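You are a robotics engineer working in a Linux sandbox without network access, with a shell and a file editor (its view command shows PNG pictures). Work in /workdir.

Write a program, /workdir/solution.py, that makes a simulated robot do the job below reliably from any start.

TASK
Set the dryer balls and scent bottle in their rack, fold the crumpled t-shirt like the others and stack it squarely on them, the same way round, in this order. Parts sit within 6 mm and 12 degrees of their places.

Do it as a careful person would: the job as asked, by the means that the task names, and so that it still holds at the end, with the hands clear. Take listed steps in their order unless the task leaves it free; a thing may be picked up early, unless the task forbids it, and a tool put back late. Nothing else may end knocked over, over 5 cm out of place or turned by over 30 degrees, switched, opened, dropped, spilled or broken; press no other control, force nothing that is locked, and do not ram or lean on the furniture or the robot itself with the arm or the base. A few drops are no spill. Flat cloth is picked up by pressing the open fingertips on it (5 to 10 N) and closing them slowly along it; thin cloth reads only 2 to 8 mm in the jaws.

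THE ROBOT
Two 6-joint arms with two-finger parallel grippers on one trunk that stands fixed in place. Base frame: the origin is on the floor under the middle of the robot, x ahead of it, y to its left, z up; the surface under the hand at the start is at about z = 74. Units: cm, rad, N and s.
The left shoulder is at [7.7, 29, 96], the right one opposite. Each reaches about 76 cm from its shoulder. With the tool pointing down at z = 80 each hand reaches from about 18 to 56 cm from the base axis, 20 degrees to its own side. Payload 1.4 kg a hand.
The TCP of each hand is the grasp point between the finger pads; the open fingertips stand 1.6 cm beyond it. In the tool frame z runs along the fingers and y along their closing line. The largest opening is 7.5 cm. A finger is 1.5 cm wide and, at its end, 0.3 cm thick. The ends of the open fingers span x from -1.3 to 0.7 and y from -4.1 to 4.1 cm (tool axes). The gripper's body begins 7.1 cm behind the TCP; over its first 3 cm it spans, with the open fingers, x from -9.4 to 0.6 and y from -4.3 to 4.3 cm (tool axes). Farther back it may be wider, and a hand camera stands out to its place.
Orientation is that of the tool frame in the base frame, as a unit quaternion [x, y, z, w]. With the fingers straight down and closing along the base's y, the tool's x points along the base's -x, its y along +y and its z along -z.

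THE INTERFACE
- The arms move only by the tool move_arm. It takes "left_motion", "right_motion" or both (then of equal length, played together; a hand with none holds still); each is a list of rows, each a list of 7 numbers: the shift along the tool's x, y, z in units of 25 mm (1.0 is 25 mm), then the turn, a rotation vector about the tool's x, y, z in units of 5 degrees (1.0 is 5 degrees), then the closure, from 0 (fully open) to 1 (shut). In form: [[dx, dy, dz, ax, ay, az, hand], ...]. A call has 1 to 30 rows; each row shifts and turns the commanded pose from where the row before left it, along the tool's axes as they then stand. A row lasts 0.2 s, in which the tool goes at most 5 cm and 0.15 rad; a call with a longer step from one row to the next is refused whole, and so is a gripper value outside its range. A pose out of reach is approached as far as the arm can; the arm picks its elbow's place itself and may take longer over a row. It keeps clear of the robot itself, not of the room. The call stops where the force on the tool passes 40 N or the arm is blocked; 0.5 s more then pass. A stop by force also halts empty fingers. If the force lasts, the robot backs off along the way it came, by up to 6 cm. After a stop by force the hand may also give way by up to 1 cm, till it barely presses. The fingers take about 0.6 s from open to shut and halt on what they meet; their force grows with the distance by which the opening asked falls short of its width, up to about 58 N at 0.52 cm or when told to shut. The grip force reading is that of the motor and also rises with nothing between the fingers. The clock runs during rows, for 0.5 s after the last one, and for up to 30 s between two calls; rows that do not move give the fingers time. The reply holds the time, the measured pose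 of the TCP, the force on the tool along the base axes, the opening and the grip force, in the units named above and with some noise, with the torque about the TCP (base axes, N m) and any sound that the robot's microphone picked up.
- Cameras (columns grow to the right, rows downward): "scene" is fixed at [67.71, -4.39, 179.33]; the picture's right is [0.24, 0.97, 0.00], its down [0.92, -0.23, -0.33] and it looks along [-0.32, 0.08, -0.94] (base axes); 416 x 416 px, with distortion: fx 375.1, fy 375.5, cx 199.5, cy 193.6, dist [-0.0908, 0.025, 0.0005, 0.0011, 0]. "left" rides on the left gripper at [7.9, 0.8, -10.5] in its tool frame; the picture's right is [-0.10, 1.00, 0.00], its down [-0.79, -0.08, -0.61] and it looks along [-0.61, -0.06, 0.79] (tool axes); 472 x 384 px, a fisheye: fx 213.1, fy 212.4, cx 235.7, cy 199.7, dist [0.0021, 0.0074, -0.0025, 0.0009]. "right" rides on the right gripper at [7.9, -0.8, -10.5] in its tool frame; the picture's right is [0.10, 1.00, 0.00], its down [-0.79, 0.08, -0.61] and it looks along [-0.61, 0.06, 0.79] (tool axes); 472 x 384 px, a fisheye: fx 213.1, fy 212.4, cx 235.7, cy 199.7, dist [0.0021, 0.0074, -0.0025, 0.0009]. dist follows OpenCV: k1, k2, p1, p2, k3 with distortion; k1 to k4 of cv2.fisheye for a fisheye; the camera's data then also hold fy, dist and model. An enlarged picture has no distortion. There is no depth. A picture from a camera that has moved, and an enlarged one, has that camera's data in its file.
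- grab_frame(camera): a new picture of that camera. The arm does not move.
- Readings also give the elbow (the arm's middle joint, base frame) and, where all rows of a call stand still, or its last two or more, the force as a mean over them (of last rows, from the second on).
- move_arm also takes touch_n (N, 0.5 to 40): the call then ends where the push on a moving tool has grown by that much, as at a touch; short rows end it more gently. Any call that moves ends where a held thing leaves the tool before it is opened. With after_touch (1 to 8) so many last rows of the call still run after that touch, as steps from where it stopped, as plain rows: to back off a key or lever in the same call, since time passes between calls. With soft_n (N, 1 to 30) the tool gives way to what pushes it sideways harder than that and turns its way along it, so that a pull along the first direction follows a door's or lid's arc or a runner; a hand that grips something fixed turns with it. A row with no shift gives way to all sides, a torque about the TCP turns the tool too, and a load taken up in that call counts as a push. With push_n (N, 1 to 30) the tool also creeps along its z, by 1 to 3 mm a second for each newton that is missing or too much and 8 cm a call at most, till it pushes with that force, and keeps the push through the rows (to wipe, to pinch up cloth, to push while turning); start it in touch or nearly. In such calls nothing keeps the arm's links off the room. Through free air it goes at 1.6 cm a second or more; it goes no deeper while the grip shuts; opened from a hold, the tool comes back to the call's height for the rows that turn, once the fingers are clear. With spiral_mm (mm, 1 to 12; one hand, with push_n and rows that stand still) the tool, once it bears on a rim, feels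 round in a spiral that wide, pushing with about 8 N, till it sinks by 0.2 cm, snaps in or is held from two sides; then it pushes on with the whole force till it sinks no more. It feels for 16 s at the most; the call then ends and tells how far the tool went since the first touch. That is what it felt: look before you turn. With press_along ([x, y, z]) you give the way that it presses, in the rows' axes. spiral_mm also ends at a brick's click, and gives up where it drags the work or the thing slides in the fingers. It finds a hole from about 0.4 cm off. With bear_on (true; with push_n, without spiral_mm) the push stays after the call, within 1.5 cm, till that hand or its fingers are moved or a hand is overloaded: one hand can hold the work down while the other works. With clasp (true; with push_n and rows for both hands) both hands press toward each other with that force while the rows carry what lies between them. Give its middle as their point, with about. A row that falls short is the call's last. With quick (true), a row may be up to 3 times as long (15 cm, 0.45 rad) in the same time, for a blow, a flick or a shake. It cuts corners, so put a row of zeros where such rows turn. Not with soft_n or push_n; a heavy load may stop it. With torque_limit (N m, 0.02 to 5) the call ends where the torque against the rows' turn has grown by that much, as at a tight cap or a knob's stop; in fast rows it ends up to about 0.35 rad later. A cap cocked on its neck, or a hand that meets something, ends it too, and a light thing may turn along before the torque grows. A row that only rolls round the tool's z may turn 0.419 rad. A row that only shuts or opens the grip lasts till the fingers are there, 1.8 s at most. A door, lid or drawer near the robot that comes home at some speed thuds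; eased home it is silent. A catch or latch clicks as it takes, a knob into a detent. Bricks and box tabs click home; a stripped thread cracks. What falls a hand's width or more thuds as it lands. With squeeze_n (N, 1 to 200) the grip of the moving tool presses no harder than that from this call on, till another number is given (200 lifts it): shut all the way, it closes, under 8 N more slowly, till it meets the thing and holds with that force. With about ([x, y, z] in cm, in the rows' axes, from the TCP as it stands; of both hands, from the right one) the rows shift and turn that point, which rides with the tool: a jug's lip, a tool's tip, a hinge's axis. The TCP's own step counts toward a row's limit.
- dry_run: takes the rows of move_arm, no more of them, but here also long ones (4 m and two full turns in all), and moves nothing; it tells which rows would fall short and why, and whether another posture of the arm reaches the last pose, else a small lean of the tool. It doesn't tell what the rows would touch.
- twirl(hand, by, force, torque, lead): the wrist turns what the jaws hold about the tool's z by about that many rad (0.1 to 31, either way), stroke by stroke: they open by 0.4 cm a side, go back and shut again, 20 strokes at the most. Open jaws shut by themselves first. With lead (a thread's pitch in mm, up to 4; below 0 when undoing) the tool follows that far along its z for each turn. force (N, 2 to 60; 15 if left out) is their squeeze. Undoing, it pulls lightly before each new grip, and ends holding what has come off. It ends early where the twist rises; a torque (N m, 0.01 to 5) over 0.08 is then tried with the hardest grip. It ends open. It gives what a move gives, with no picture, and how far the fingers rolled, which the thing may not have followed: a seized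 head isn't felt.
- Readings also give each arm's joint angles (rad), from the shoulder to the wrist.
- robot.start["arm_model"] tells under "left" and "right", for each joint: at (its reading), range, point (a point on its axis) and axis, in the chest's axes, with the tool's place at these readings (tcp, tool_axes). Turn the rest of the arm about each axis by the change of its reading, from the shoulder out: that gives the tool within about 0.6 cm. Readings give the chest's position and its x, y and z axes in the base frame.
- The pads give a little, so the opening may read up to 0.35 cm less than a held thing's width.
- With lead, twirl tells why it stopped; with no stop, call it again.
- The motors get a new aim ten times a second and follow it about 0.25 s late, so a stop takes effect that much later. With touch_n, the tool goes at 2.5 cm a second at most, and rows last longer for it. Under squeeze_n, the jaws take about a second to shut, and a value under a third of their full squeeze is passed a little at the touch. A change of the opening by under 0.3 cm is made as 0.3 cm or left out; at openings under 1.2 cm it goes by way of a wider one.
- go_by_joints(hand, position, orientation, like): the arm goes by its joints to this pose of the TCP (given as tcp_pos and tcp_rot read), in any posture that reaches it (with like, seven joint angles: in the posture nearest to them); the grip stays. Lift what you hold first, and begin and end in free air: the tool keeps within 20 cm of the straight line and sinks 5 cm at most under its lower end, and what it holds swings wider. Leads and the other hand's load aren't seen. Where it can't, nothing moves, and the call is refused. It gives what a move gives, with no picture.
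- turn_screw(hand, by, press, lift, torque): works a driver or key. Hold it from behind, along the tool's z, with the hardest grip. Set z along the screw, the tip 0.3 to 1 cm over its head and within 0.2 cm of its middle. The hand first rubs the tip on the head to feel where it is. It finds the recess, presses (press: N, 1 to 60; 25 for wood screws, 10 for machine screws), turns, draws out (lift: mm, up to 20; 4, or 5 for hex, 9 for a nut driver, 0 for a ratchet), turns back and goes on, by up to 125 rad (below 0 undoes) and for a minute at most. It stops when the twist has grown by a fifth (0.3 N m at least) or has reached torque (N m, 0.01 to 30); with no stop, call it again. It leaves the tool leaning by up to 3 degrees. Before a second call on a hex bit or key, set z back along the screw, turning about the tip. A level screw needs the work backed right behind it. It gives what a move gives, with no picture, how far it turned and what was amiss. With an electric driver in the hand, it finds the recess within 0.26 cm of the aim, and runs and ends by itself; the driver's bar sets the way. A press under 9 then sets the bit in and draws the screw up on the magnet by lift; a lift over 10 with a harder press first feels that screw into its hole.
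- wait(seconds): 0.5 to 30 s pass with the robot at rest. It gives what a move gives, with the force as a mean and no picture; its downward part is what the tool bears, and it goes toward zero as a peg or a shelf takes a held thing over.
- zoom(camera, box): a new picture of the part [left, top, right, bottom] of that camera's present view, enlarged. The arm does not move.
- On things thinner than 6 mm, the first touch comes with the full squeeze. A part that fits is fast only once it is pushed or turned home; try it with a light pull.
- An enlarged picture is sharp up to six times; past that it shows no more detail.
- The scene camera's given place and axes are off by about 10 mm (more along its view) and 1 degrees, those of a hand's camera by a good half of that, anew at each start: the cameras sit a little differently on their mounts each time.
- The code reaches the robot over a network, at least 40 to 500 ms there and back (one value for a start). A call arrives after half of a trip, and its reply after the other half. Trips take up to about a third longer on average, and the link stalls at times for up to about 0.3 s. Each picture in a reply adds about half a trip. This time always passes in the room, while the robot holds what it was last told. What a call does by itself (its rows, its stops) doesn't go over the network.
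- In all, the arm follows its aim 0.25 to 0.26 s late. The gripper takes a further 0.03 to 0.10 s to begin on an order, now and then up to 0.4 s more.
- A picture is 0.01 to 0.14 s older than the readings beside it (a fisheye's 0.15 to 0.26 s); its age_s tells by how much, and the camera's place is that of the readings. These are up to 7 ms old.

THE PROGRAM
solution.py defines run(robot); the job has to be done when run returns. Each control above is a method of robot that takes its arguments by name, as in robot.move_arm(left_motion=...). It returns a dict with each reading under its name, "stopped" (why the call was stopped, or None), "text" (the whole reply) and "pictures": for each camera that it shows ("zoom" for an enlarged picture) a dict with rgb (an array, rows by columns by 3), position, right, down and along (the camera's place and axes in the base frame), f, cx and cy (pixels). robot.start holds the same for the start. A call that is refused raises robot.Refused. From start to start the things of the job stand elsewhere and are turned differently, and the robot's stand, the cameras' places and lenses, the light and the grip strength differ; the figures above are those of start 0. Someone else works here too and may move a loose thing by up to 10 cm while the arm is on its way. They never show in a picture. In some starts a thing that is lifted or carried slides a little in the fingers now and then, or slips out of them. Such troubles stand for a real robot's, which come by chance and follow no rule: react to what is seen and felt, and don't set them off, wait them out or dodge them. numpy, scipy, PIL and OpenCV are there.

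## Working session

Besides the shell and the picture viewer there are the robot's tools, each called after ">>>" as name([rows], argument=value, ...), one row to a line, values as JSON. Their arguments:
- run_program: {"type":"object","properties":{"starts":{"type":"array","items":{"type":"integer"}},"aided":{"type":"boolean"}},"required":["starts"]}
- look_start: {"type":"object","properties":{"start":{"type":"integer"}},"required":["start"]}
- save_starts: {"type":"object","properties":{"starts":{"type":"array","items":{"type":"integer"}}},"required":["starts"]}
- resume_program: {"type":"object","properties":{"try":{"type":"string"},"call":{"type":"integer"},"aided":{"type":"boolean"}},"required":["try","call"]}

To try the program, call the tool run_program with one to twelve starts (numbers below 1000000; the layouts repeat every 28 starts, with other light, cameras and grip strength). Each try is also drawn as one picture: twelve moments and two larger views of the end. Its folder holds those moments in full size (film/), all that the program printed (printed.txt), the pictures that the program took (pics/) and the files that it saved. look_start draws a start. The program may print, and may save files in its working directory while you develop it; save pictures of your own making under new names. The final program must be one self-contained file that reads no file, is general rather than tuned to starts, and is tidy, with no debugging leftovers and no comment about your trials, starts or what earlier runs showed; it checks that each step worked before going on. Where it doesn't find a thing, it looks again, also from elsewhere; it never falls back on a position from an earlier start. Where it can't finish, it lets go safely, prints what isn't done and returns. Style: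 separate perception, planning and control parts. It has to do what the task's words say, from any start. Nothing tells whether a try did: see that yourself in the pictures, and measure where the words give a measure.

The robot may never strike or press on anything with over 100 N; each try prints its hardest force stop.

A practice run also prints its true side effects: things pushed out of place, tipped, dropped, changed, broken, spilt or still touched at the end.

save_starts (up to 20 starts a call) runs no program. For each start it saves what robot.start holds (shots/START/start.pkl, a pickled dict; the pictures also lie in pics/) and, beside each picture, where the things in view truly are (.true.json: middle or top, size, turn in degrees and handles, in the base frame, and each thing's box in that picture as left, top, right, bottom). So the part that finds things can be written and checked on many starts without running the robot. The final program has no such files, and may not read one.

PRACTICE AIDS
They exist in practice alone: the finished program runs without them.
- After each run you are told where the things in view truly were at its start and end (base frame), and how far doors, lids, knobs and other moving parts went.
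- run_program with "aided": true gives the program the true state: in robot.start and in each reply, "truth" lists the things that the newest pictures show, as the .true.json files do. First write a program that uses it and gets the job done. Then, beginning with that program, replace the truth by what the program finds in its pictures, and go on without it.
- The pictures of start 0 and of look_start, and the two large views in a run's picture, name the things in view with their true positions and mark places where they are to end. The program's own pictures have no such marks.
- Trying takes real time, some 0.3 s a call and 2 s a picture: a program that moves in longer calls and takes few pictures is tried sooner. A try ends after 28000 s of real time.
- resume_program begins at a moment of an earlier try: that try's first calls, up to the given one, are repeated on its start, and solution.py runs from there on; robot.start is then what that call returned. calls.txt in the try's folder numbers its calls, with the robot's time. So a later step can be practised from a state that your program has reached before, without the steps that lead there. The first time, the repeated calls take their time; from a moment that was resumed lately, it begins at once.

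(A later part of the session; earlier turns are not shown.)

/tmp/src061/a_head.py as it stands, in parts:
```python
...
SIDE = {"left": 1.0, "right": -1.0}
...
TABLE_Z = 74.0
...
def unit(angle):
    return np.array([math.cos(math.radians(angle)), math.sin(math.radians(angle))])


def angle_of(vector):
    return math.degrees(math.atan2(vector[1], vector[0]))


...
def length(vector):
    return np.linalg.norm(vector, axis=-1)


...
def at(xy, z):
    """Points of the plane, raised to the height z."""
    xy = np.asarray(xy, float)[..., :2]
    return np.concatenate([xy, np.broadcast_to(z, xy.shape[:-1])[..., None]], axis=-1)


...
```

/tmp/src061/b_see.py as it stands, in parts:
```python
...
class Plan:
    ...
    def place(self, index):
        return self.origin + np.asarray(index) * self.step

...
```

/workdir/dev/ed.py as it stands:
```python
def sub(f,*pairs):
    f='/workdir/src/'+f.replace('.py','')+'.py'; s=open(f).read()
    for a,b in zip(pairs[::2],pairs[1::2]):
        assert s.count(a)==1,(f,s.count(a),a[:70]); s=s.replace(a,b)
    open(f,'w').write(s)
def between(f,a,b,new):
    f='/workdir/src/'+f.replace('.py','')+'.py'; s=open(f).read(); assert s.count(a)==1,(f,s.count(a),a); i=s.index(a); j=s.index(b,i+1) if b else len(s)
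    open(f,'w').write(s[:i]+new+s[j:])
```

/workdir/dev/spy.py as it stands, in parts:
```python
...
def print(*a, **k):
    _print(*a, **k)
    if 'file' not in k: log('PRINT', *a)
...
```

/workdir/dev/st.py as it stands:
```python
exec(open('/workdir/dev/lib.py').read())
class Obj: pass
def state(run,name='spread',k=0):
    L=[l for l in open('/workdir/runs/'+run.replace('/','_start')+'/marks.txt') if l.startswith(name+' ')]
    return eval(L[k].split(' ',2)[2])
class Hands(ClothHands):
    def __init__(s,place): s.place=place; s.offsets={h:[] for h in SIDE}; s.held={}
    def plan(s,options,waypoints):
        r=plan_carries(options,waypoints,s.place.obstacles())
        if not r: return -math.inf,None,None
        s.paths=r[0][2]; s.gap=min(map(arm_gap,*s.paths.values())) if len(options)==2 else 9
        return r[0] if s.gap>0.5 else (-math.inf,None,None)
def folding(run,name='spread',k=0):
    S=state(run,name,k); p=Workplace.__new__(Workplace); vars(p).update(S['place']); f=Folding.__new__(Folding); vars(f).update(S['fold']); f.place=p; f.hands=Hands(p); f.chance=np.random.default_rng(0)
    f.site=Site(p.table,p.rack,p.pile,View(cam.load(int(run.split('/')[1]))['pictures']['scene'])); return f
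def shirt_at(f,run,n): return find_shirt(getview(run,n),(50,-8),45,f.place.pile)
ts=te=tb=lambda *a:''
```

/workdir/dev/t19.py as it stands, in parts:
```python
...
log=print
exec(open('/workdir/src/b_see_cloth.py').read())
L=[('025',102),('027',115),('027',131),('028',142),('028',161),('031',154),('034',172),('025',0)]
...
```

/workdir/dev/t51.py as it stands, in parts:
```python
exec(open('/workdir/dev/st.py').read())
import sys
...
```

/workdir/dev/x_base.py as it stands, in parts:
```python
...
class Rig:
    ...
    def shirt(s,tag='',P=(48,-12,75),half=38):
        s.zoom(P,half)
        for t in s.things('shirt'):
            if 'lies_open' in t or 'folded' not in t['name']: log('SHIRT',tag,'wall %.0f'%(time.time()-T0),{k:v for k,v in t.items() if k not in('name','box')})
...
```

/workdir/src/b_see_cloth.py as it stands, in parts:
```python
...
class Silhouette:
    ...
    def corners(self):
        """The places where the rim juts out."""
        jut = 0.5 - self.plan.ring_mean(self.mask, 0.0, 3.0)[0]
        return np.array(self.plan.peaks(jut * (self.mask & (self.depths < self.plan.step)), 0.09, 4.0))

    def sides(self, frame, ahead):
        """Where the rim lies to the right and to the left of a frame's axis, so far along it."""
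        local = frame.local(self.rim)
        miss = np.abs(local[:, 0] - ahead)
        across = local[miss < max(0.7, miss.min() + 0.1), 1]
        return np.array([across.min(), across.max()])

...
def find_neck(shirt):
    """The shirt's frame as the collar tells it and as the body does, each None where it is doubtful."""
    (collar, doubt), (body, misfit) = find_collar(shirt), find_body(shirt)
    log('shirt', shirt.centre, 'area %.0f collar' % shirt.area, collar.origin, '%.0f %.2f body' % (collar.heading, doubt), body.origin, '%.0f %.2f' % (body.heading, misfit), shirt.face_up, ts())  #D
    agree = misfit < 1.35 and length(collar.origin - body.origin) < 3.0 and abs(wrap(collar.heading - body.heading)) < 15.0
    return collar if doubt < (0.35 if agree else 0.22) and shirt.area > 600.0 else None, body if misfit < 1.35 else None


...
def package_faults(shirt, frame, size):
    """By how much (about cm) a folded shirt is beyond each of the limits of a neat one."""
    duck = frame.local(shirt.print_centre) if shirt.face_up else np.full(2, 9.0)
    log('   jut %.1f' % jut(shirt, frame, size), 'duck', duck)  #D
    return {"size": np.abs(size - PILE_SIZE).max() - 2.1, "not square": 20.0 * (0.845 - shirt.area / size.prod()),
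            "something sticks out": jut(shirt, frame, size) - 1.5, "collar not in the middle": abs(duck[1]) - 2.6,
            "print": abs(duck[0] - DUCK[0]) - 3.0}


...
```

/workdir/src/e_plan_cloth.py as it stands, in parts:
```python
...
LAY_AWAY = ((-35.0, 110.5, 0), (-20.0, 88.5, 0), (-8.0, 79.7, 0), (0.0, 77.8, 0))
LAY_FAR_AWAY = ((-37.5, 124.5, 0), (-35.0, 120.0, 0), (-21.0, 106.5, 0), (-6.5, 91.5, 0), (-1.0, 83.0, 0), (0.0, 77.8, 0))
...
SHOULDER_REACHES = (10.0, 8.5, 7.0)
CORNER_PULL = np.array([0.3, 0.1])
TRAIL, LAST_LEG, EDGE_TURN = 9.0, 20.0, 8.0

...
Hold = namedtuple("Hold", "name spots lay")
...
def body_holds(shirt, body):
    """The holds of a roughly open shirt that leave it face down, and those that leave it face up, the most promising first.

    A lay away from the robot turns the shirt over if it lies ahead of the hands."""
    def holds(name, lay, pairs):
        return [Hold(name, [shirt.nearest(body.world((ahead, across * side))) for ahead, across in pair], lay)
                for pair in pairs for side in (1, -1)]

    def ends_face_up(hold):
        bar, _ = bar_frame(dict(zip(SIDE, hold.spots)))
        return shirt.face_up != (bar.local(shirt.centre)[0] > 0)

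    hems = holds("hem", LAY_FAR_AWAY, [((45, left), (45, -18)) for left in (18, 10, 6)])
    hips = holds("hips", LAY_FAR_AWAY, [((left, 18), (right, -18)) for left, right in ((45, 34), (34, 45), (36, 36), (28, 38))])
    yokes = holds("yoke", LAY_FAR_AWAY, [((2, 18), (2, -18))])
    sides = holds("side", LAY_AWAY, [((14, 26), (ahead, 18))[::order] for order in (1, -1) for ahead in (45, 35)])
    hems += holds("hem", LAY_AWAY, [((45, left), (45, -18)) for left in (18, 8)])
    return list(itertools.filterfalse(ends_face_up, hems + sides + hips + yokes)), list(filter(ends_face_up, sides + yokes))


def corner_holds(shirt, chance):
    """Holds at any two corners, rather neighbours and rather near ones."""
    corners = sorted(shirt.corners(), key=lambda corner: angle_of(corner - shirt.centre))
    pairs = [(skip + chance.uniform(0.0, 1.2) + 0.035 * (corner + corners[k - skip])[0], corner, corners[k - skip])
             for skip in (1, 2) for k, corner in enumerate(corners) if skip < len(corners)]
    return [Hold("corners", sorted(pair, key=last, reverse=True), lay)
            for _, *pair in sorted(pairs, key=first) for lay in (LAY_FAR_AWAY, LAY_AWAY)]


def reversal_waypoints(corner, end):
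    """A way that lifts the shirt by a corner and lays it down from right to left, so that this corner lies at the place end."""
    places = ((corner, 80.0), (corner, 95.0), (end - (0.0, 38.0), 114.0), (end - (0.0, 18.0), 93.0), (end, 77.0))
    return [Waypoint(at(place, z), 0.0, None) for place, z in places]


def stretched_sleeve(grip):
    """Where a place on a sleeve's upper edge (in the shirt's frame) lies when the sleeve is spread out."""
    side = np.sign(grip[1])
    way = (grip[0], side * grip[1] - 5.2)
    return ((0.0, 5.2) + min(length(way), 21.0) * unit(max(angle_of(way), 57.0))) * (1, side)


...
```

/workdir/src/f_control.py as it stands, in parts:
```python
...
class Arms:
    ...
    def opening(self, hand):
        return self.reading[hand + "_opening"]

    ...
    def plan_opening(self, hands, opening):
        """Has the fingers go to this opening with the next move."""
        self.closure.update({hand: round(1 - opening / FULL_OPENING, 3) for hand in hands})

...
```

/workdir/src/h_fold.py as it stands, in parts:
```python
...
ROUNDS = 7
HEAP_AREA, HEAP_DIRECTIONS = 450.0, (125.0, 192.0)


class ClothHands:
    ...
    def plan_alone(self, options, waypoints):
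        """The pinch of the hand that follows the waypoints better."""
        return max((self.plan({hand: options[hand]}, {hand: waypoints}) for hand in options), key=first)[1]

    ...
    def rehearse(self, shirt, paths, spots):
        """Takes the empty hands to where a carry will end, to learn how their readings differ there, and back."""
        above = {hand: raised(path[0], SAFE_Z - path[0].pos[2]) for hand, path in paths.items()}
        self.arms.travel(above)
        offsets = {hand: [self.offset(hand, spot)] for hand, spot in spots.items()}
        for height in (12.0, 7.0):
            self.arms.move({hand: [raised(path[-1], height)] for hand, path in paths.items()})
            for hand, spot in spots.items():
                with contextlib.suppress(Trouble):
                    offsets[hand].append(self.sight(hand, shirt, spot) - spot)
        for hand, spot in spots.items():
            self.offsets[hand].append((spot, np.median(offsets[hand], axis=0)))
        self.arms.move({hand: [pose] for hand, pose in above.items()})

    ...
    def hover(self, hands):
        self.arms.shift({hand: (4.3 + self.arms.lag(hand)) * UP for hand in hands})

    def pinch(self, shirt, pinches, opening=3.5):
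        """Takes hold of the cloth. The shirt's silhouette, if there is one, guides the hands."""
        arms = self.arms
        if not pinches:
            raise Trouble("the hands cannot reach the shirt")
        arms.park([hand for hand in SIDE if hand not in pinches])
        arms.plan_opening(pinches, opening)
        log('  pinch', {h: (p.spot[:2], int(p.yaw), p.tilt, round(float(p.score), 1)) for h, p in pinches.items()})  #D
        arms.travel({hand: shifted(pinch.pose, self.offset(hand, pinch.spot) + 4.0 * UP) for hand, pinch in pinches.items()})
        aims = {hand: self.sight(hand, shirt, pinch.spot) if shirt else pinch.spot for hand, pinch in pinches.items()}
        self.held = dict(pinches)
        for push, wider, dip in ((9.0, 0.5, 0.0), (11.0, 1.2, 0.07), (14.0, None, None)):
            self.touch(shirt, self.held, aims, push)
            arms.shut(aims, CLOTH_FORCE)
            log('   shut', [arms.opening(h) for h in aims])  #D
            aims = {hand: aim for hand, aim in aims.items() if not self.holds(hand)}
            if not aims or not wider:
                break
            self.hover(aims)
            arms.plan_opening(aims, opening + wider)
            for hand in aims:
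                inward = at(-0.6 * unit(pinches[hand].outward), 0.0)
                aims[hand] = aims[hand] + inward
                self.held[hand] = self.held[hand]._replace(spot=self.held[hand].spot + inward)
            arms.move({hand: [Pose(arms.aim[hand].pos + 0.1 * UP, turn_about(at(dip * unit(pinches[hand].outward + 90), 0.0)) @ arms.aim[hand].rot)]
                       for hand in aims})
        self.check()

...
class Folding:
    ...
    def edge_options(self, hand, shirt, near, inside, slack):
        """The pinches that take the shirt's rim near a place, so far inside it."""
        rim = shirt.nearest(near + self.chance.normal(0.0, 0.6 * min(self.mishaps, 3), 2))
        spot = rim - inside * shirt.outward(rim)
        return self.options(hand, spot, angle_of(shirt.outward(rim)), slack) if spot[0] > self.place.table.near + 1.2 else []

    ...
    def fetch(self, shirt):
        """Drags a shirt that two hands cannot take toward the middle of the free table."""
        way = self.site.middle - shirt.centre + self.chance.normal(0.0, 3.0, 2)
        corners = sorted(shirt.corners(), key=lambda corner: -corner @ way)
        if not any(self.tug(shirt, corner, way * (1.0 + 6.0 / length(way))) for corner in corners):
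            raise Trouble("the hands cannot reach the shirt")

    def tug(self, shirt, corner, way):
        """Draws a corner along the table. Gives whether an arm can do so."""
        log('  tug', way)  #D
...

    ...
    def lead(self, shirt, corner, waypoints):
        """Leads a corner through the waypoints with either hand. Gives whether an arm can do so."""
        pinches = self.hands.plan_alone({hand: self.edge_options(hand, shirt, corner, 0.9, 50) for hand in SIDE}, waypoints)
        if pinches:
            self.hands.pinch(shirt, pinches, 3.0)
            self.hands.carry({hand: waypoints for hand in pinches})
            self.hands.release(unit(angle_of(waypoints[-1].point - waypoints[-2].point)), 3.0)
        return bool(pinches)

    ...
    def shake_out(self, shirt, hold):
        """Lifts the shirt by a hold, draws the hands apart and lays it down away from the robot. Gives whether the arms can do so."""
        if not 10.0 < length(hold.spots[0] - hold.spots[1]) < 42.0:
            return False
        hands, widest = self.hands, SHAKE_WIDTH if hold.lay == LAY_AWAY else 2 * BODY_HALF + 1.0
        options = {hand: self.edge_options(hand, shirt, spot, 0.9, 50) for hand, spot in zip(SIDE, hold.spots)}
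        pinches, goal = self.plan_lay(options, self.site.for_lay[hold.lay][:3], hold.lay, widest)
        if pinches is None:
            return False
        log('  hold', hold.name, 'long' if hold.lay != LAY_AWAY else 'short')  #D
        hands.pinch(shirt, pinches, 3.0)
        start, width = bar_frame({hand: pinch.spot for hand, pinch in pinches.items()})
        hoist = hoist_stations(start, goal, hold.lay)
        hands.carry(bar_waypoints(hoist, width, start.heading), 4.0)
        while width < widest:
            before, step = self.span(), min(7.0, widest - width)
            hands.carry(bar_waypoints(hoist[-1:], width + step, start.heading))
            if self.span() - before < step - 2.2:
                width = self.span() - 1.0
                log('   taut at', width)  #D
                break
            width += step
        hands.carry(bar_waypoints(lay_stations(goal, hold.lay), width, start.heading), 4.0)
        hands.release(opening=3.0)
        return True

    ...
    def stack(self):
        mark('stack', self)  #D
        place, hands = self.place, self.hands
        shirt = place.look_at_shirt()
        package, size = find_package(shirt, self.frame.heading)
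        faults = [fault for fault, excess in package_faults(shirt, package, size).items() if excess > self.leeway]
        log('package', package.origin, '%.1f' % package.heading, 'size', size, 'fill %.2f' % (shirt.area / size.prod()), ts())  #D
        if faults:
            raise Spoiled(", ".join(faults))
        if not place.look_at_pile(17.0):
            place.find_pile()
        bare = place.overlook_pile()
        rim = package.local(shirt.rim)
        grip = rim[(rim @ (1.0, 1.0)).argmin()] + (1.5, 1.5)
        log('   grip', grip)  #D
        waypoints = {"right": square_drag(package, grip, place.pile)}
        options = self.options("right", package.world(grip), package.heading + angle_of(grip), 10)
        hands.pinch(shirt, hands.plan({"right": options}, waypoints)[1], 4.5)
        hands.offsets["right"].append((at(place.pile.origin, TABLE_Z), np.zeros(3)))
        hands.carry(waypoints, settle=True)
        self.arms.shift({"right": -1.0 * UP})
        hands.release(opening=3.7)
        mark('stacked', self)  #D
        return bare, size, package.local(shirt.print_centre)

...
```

View /workdir/view/a.png

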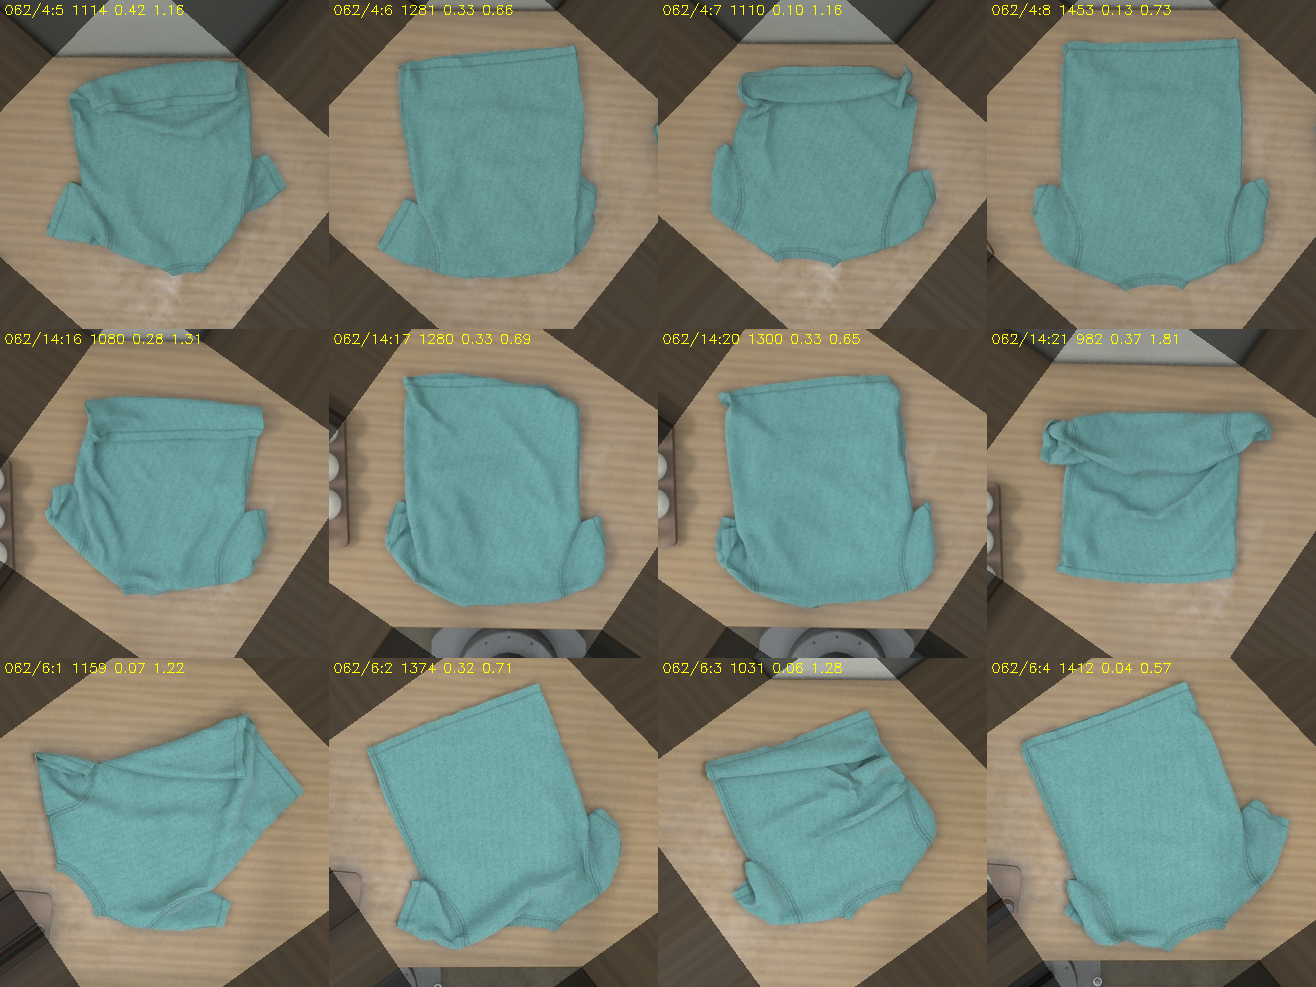

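```bash
cd /workdir && cp -r src /tmp/src062 && python - <<'EOF'
import sys; sys.path.insert(0,'/workdir/dev')
from ed import *
sub('src/b_see_cloth.py','''    def sides(self, frame, ahead):''','''    def extremes(self, directions):
        """The places where the rim reaches farthest in these directions."""
        return np.array([self.rim[(self.rim @ unit(direction)).argmax()] for direction in directions])

    def sides(self, frame, ahead):''',
 '(0.35 if agree else 0.22)','(0.35 if agree else 0.2)',
 '20.0 * (0.845 - shirt.area','20.0 * (0.855 - shirt.area')
sub('src/e_plan_cloth.py','CORNER_PULL = np.array([0.3, 0.1])','CORNER_PULL, USUAL_BITE, BITE_DEPTH = np.array([0.6, 0.1]), 0.63, 6.0\nHEAP_AREA, HEAP_DIRECTIONS = 450.0, (125.0, 192.0)',
 'TRAIL, LAST_LEG, EDGE_TURN = 9.0, 20.0, 8.0','TRAIL, LAST_LEG, EDGE_TURN = 9.0, 20.0, 4.5',
 '''    return list(itertools.filterfalse(ends_face_up, hems + sides + hips + yokes)), list(filter(ends_face_up, sides + yokes))''',
 '''    waists = [] if shirt.face_up else holds("waist", LAY_AWAY, [((27, 18), (27, -18))])
    return list(itertools.filterfalse(ends_face_up, waists + hems + sides + hips + yokes)), list(filter(ends_face_up, sides + yokes))''',
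 '''min(length(way), 21.0) * unit''','''min(length(way) - 0.7, 20.3) * unit''')
between('src/e_plan_cloth.py','def corner_holds','def reversal_waypoints','''def outer_spots(shirt, chance):
    """The corners of the shirt, and other places all round its rim."""
    return list(shirt.corners()), list(shirt.extremes(chance.uniform(0.0, 72.0) + np.arange(0.0, 360.0, 72.0)))


def corner_holds(shirt, chance):
    """Holds at any two corners, rather neighbours and rather near ones; then such at other places of the rim.

    A bundle gets the short lay alone, for the long one might leave it out of reach."""
    holds, lays = [], (LAY_FAR_AWAY, LAY_AWAY) if shirt.area > HEAP_AREA else (LAY_AWAY,)
    for spots in outer_spots(shirt, chance):
        spots.sort(key=lambda spot: angle_of(spot - shirt.centre))
        pairs = [(skip + chance.uniform(0.0, 1.2) + 0.035 * (spot + spots[k - skip])[0], spot, spots[k - skip])
                 for skip in (1, 2) for k, spot in enumerate(spots) if skip < len(spots)]
        holds += [Hold("corners", sorted(pair, key=last, reverse=True), lay) for _, *pair in sorted(pairs, key=first) for lay in lays]
    return holds


''')
sub('src/h_fold.py','HEAP_AREA, HEAP_DIRECTIONS = 450.0, (125.0, 192.0)\n','',
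 '''            self.hover(aims)
            arms.plan_opening(aims, opening + wider)''','''            with contextlib.suppress(Trouble):
                self.hover(aims)
            arms.plan_opening(aims, opening + wider)''',
 '''        corners = sorted(shirt.corners(), key=lambda corner: -corner @ way)
        if not any(self.tug(shirt, corner, way * (1.0 + 6.0 / length(way))) for corner in corners):''',
 '''        spots = [spot for spots in outer_spots(shirt, self.chance) for spot in sorted(spots, key=lambda spot: -spot @ way)]
        if not any(self.tug(shirt, spot, way * (1.0 + 6.0 / length(way))) for spot in spots):''',
 '''        pinches = self.hands.plan_alone({hand: self.edge_options(hand, shirt, corner, 0.9, 50) for hand in SIDE}, waypoints)''',
 '''        slack = 50 + 20 * min(self.mishaps, 2)
        pinches = self.hands.plan_alone({hand: self.edge_options(hand, shirt, corner, 0.9, slack) for hand in SIDE}, waypoints)''',
 'if not 10.0 < length(hold.spots[0]','if not 12.0 < length(hold.spots[0]',
 '''        hands.offsets["right"].append((at(place.pile.origin, TABLE_Z), np.zeros(3)))''',
 '''        deeper = np.clip(BITE_DEPTH * (self.arms.opening("right") - USUAL_BITE), -1.0, 1.5)  # a thick bite lies deep in the corner
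        hands.offsets["right"].append((at(place.pile.origin, TABLE_Z), at(deeper * place.pile.axes[1], 0.0)))''')
EOF
cat dev/t51.py; cat dev/x_again.py; cat src/z_run.py; grep -h "hold heap" -A1 runs/06[12]_start*/log.txt | grep pinch | python -c "
import sys,re,numpy as np
print(sorted(round(float(np.linalg.norm(np.subtract(*[np.array(s.split(','),float) for s in re.findall(r'array\(\[(.*?)\]',l)]))),1) for l in sys.stdin))"
```

```text
exec(open('/workdir/dev/st.py').read())
import sys
from multiprocessing import Pool
class Got(Exception): pass
K=dict(a.split(":") for a in sys.argv[1:])
def job(r):
    f=folding(r); f.mishaps=0; out=[r+' long site %s %.0f'%(f.site.for_lay[LAY_FAR_AWAY][0].origin,f.site.for_lay[LAY_FAR_AWAY][0].heading)]
    def pinch(shirt,p,*a): raise Got({h:(q.spot[:2].round().tolist(),q.tilt) for h,q in p.items()})
    f.hands.pinch=pinch
    for k,l in enumerate(looks(r)):
        if k not in map(int,K[r].split(",")) or (len(sys.argv)>1 and int(re.search(r"area (\d+)",l)[1])<850): continue
        shirt=shirt_at(f,r,int(l.split()[0]))
        if shirt is None: continue
        collar,body=find_neck(shirt); lays=[]; t=time.time(); fr=collar or body
        try: f.lay_anew(shirt,collar,body,lays,False); g=None
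        except Got as e: g=e.args[0]
        except Trouble as e: g=e
        out.append('  %2d area %4.0f %s %s %s -> %s %s %.0fs'%(k,shirt.area,'C' if collar else 'B' if body else '-','%4.0f'%wrap(fr.heading) if fr else '    ','up' if shirt.face_up else 'dn',lays,g,time.time()-t))
    return '\n'.join(out)
with Pool(2) as p:
    for o in p.imap(job,K): print(o)


_fault, _first = stack_fault, {}
def stack_fault(bare, stacked, pile, size, duck):
    shift, fault = _fault(bare, stacked, pile, size, duck)
    if _first.setdefault('bare', bare) is bare:
        log('REAL fault %.1f' % fault)
        return shift, 5.0
    return shift, fault
def run(robot):
    robot = spy(robot)  #D
    place, undone = Workplace(robot), {}
    racking = Racking(place)
    for name, stage in (("finding the rack", place.find_table_and_rack), ("racking", racking.run),
                        ("folding", Folding(place, racking).run), ("racking", racking.mend)):
        try:
            undone[name] = stage() or []
        except (Trouble, robot.Refused) as trouble:
            undone[name] = [f"{name} ({trouble})"]
            place.arms.let_go_gently()
            if place.rack is None:
                break
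    place.arms.park()
    undone = sum(undone.values(), [])
    print("Not done: " + "; ".join(undone) if undone else "Done.")
[13.3, 13.4, 13.5, 13.5, 13.5, 13.6, 13.6, 13.8, 13.8, 13.8, 13.9, 13.9, 13.9, 14.0, 14.0, 14.1, 14.1, 14.2, 14.2, 14.2, 14.3, 14.4, 15.9, 16.9]Traceback (most recent call last):
  File "<stdin>", line 3, in <module>
  File "/workdir/dev/ed.py", line 2, in sub
    f='/workdir/src/'+f.replace('.py','')+'.py'; s=open(f).read()
                                                   ~~~~^^^
FileNotFoundError: [Errno 2] No such file or directory: '/workdir/src/src/b_see_cloth.py'
```

```bash
cd /workdir && cat dev/ed.py && python - <<'EOF'
import sys; sys.path.insert(0,'/workdir/dev')
from ed import *
sub('b_see_cloth','''    def sides(self, frame, ahead):''','''    def extremes(self, directions):
        """The places where the rim reaches farthest in these directions."""
        return np.array([self.rim[(self.rim @ unit(direction)).argmax()] for direction in directions])

    def sides(self, frame, ahead):''',
 '(0.35 if agree else 0.22)','(0.35 if agree else 0.2)',
 '20.0 * (0.845 - shirt.area','20.0 * (0.855 - shirt.area')
sub('e_plan_cloth','CORNER_PULL = np.array([0.3, 0.1])','CORNER_PULL, USUAL_BITE, BITE_DEPTH = np.array([0.6, 0.1]), 0.63, 6.0\nHEAP_AREA, HEAP_DIRECTIONS = 450.0, (125.0, 192.0)',
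 'TRAIL, LAST_LEG, EDGE_TURN = 9.0, 20.0, 8.0','TRAIL, LAST_LEG, EDGE_TURN = 9.0, 20.0, 4.5',
 '''    return list(itertools.filterfalse(ends_face_up, hems + sides + hips + yokes)), list(filter(ends_face_up, sides + yokes))''',
 '''    waists = [] if shirt.face_up else holds("waist", LAY_AWAY, [((27, 18), (27, -18))])
    return list(itertools.filterfalse(ends_face_up, waists + hems + sides + hips + yokes)), list(filter(ends_face_up, sides + yokes))''',
 '''min(length(way), 21.0) * unit''','''min(length(way) - 0.7, 20.3) * unit''')
between('e_plan_cloth','def corner_holds','def reversal_waypoints','''def outer_spots(shirt, chance):
    """The corners of the shirt, and other places all round its rim."""
    return list(shirt.corners()), list(shirt.extremes(chance.uniform(0.0, 72.0) + np.arange(0.0, 360.0, 72.0)))


def corner_holds(shirt, chance):
    """Holds at any two corners, rather neighbours and rather near ones; then such at other places of the rim.

    A bundle gets the short lay alone, for the long one might leave it out of reach."""
    holds, lays = [], (LAY_FAR_AWAY, LAY_AWAY) if shirt.area > HEAP_AREA else (LAY_AWAY,)
    for spots in outer_spots(shirt, chance):
        spots.sort(key=lambda spot: angle_of(spot - shirt.centre))
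        pairs = [(skip + chance.uniform(0.0, 1.2) + 0.035 * (spot + spots[k - skip])[0], spot, spots[k - skip])
                 for skip in (1, 2) for k, spot in enumerate(spots) if skip < len(spots)]
        holds += [Hold("corners", sorted(pair, key=last, reverse=True), lay) for _, *pair in sorted(pairs, key=first) for lay in lays]
    return holds


''')
sub('h_fold','HEAP_AREA, HEAP_DIRECTIONS = 450.0, (125.0, 192.0)\n','',
 '''            self.hover(aims)
            arms.plan_opening(aims, opening + wider)''','''            with contextlib.suppress(Trouble):
                self.hover(aims)
            arms.plan_opening(aims, opening + wider)''',
 '''        corners = sorted(shirt.corners(), key=lambda corner: -corner @ way)
        if not any(self.tug(shirt, corner, way * (1.0 + 6.0 / length(way))) for corner in corners):''',
 '''        spots = [spot for spots in outer_spots(shirt, self.chance) for spot in sorted(spots, key=lambda spot: -spot @ way)]
        if not any(self.tug(shirt, spot, way * (1.0 + 6.0 / length(way))) for spot in spots):''',
 '''        pinches = self.hands.plan_alone({hand: self.edge_options(hand, shirt, corner, 0.9, 50) for hand in SIDE}, waypoints)''',
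 '''        slack = 50 + 20 * min(self.mishaps, 2)
        pinches = self.hands.plan_alone({hand: self.edge_options(hand, shirt, corner, 0.9, slack) for hand in SIDE}, waypoints)''',
 'if not 10.0 < length(hold.spots[0]','if not 12.0 < length(hold.spots[0]',
 '''        hands.offsets["right"].append((at(place.pile.origin, TABLE_Z), np.zeros(3)))''',
 '''        deeper = np.clip(BITE_DEPTH * (self.arms.opening("right") - USUAL_BITE), -1.0, 1.5)  # a thick bite lies deep in the corner
        hands.offsets["right"].append((at(place.pile.origin, TABLE_Z), at(deeper * place.pile.axes[1], 0.0)))''')
EOF
sed -n '/^def corner_holds/,/^def stretched/p' src/e_plan_cloth.py | tail -12; sed -i 's/ or (len(sys.argv)>1 and int(re.search(r"area (\\d+)",l)\[1\])<850)//' dev/t51.py; time python dev/t51.py 062/14:3,4,17,20 062/17:4,8,9,10 062/19:2,3,7,8,9,10,15 062/4:6,19,20,21 062/26:18,19,20 062/6:2
```

```text
def sub(f,*pairs):
    f='/workdir/src/'+f.replace('.py','')+'.py'; s=open(f).read()
    for a,b in zip(pairs[::2],pairs[1::2]):
        assert s.count(a)==1,(f,s.count(a),a[:70]); s=s.replace(a,b)
    open(f,'w').write(s)
def between(f,a,b,new):
    f='/workdir/src/'+f.replace('.py','')+'.py'; s=open(f).read(); assert s.count(a)==1,(f,s.count(a),a); i=s.index(a); j=s.index(b,i+1) if b else len(s)
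    open(f,'w').write(s[:i]+new+s[j:])
                 for skip in (1, 2) for k, spot in enumerate(spots) if skip < len(spots)]
        holds += [Hold("corners", sorted(pair, key=last, reverse=True), lay) for _, *pair in sorted(pairs, key=first) for lay in lays]
    return holds


def reversal_waypoints(corner, end):
    """A way that lifts the shirt by a corner and lays it down from right to left, so that this corner lies at the place end."""
    places = ((corner, 80.0), (corner, 95.0), (end - (0.0, 38.0), 114.0), (end - (0.0, 18.0), 93.0), (end, 77.0))
    return [Waypoint(at(place, z), 0.0, None) for place, z in places]


def stretched_sleeve(grip):
062/14 long site [73.  0.] 0
   3 area  379 -      up -> ['corners'] {'left': ([46.0, -0.0], 0), 'right': ([60.0, -12.0], 24)} 1s
   4 area  334 -      up -> [] the hands cannot reach the shirt 1s
  17 area 1280 B   -0 dn -> ['waist'] {'left': ([60.0, 17.0], 24), 'right': ([60.0, -13.0], 24)} 2s
  20 area 1299 B    7 dn -> ['waist'] {'left': ([57.0, 17.0], 12), 'right': ([61.0, -12.0], 24)} 1s
062/17 long site [70.   1.5] 5
   4 area  606 -      up -> ['corners'] {'left': ([46.0, 12.0], 0), 'right': ([66.0, -12.0], 38)} 2s
   8 area  874 -      dn -> ['corners'] {'left': ([50.0, 16.0], 12), 'right': ([38.0, -5.0], 0)} 4s
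   9 area  824 -      dn -> ['corners'] {'left': ([45.0, 10.0], 24), 'right': ([38.0, -6.0], 0)} 4s
  10 area  756 -      dn -> ['corners'] {'left': ([52.0, 11.0], 0), 'right': ([38.0, -11.0], 0)} 3s
062/19 long site [70.  -7.5] 5
   2 area 1043 -      dn -> ['corners'] {'left': ([29.0, 2.0], 0), 'right': ([33.0, -23.0], 0)} 2s
   3 area  821 -      dn -> ['corners'] {'left': ([51.0, 4.0], -12), 'right': ([50.0, -17.0], -12)} 3s
   7 area  996 -      up -> ['corners'] {'left': ([46.0, 2.0], 12), 'right': ([39.0, -10.0], -31)} 5s
   8 area  884 -      up -> ['corners'] {'left': ([56.0, 3.0], 24), 'right': ([38.0, -6.0], 24)} 3s
   9 area  884 -      up -> ['corners'] {'left': ([43.0, 4.0], 0), 'right': ([32.0, -20.0], 0)} 2s
  10 area  863 -      up -> ['corners'] {'left': ([34.0, -17.0], 0), 'right': ([45.0, -28.0], 0)} 2s
  15 area 1176 B   -1 dn -> ['waist'] {'left': ([58.0, 9.0], 24), 'right': ([57.0, -21.0], 12)} 2s
062/4 long site [70.  0.] 0
   6 area 1281 B    4 dn -> ['waist'] {'left': ([53.0, 14.0], 0), 'right': ([54.0, -16.0], 12)} 2s
  19 area  812 -      dn -> ['corners'] {'left': ([33.0, -0.0], 0), 'right': ([43.0, -19.0], 0)} 3s
  20 area  824 -      dn -> ['corners'] {'left': ([33.0, 6.0], -24), 'right': ([43.0, -9.0], 0)} 4s
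  21 area  833 -      dn -> ['corners'] {'left': ([42.0, 14.0], 0), 'right': ([43.0, -22.0], 0)} 3s
062/26 long site [71.5 -3. ] 5
  18 area  638 -      dn -> ['corners'] {'left': ([44.0, 7.0], 0), 'right': ([39.0, -10.0], 0)} 3s
  19 area  567 -      dn -> ['corners'] {'left': ([53.0, 3.0], 12), 'right': ([57.0, -19.0], 0)} 3s
  20 area  497 -      dn -> ['corners'] {'left': ([59.0, 5.0], -24), 'right': ([70.0, -21.0], 41)} 0s
062/6 long site [ 70.  -13.5] 10
   2 area 1373 B   20 dn -> ['waist'] {'left': ([50.0, -2.0], 12), 'right': ([60.0, -31.0], 24)} 1s
real	0m49.854s
user	1m32.758s
sys	0m0.965s
```

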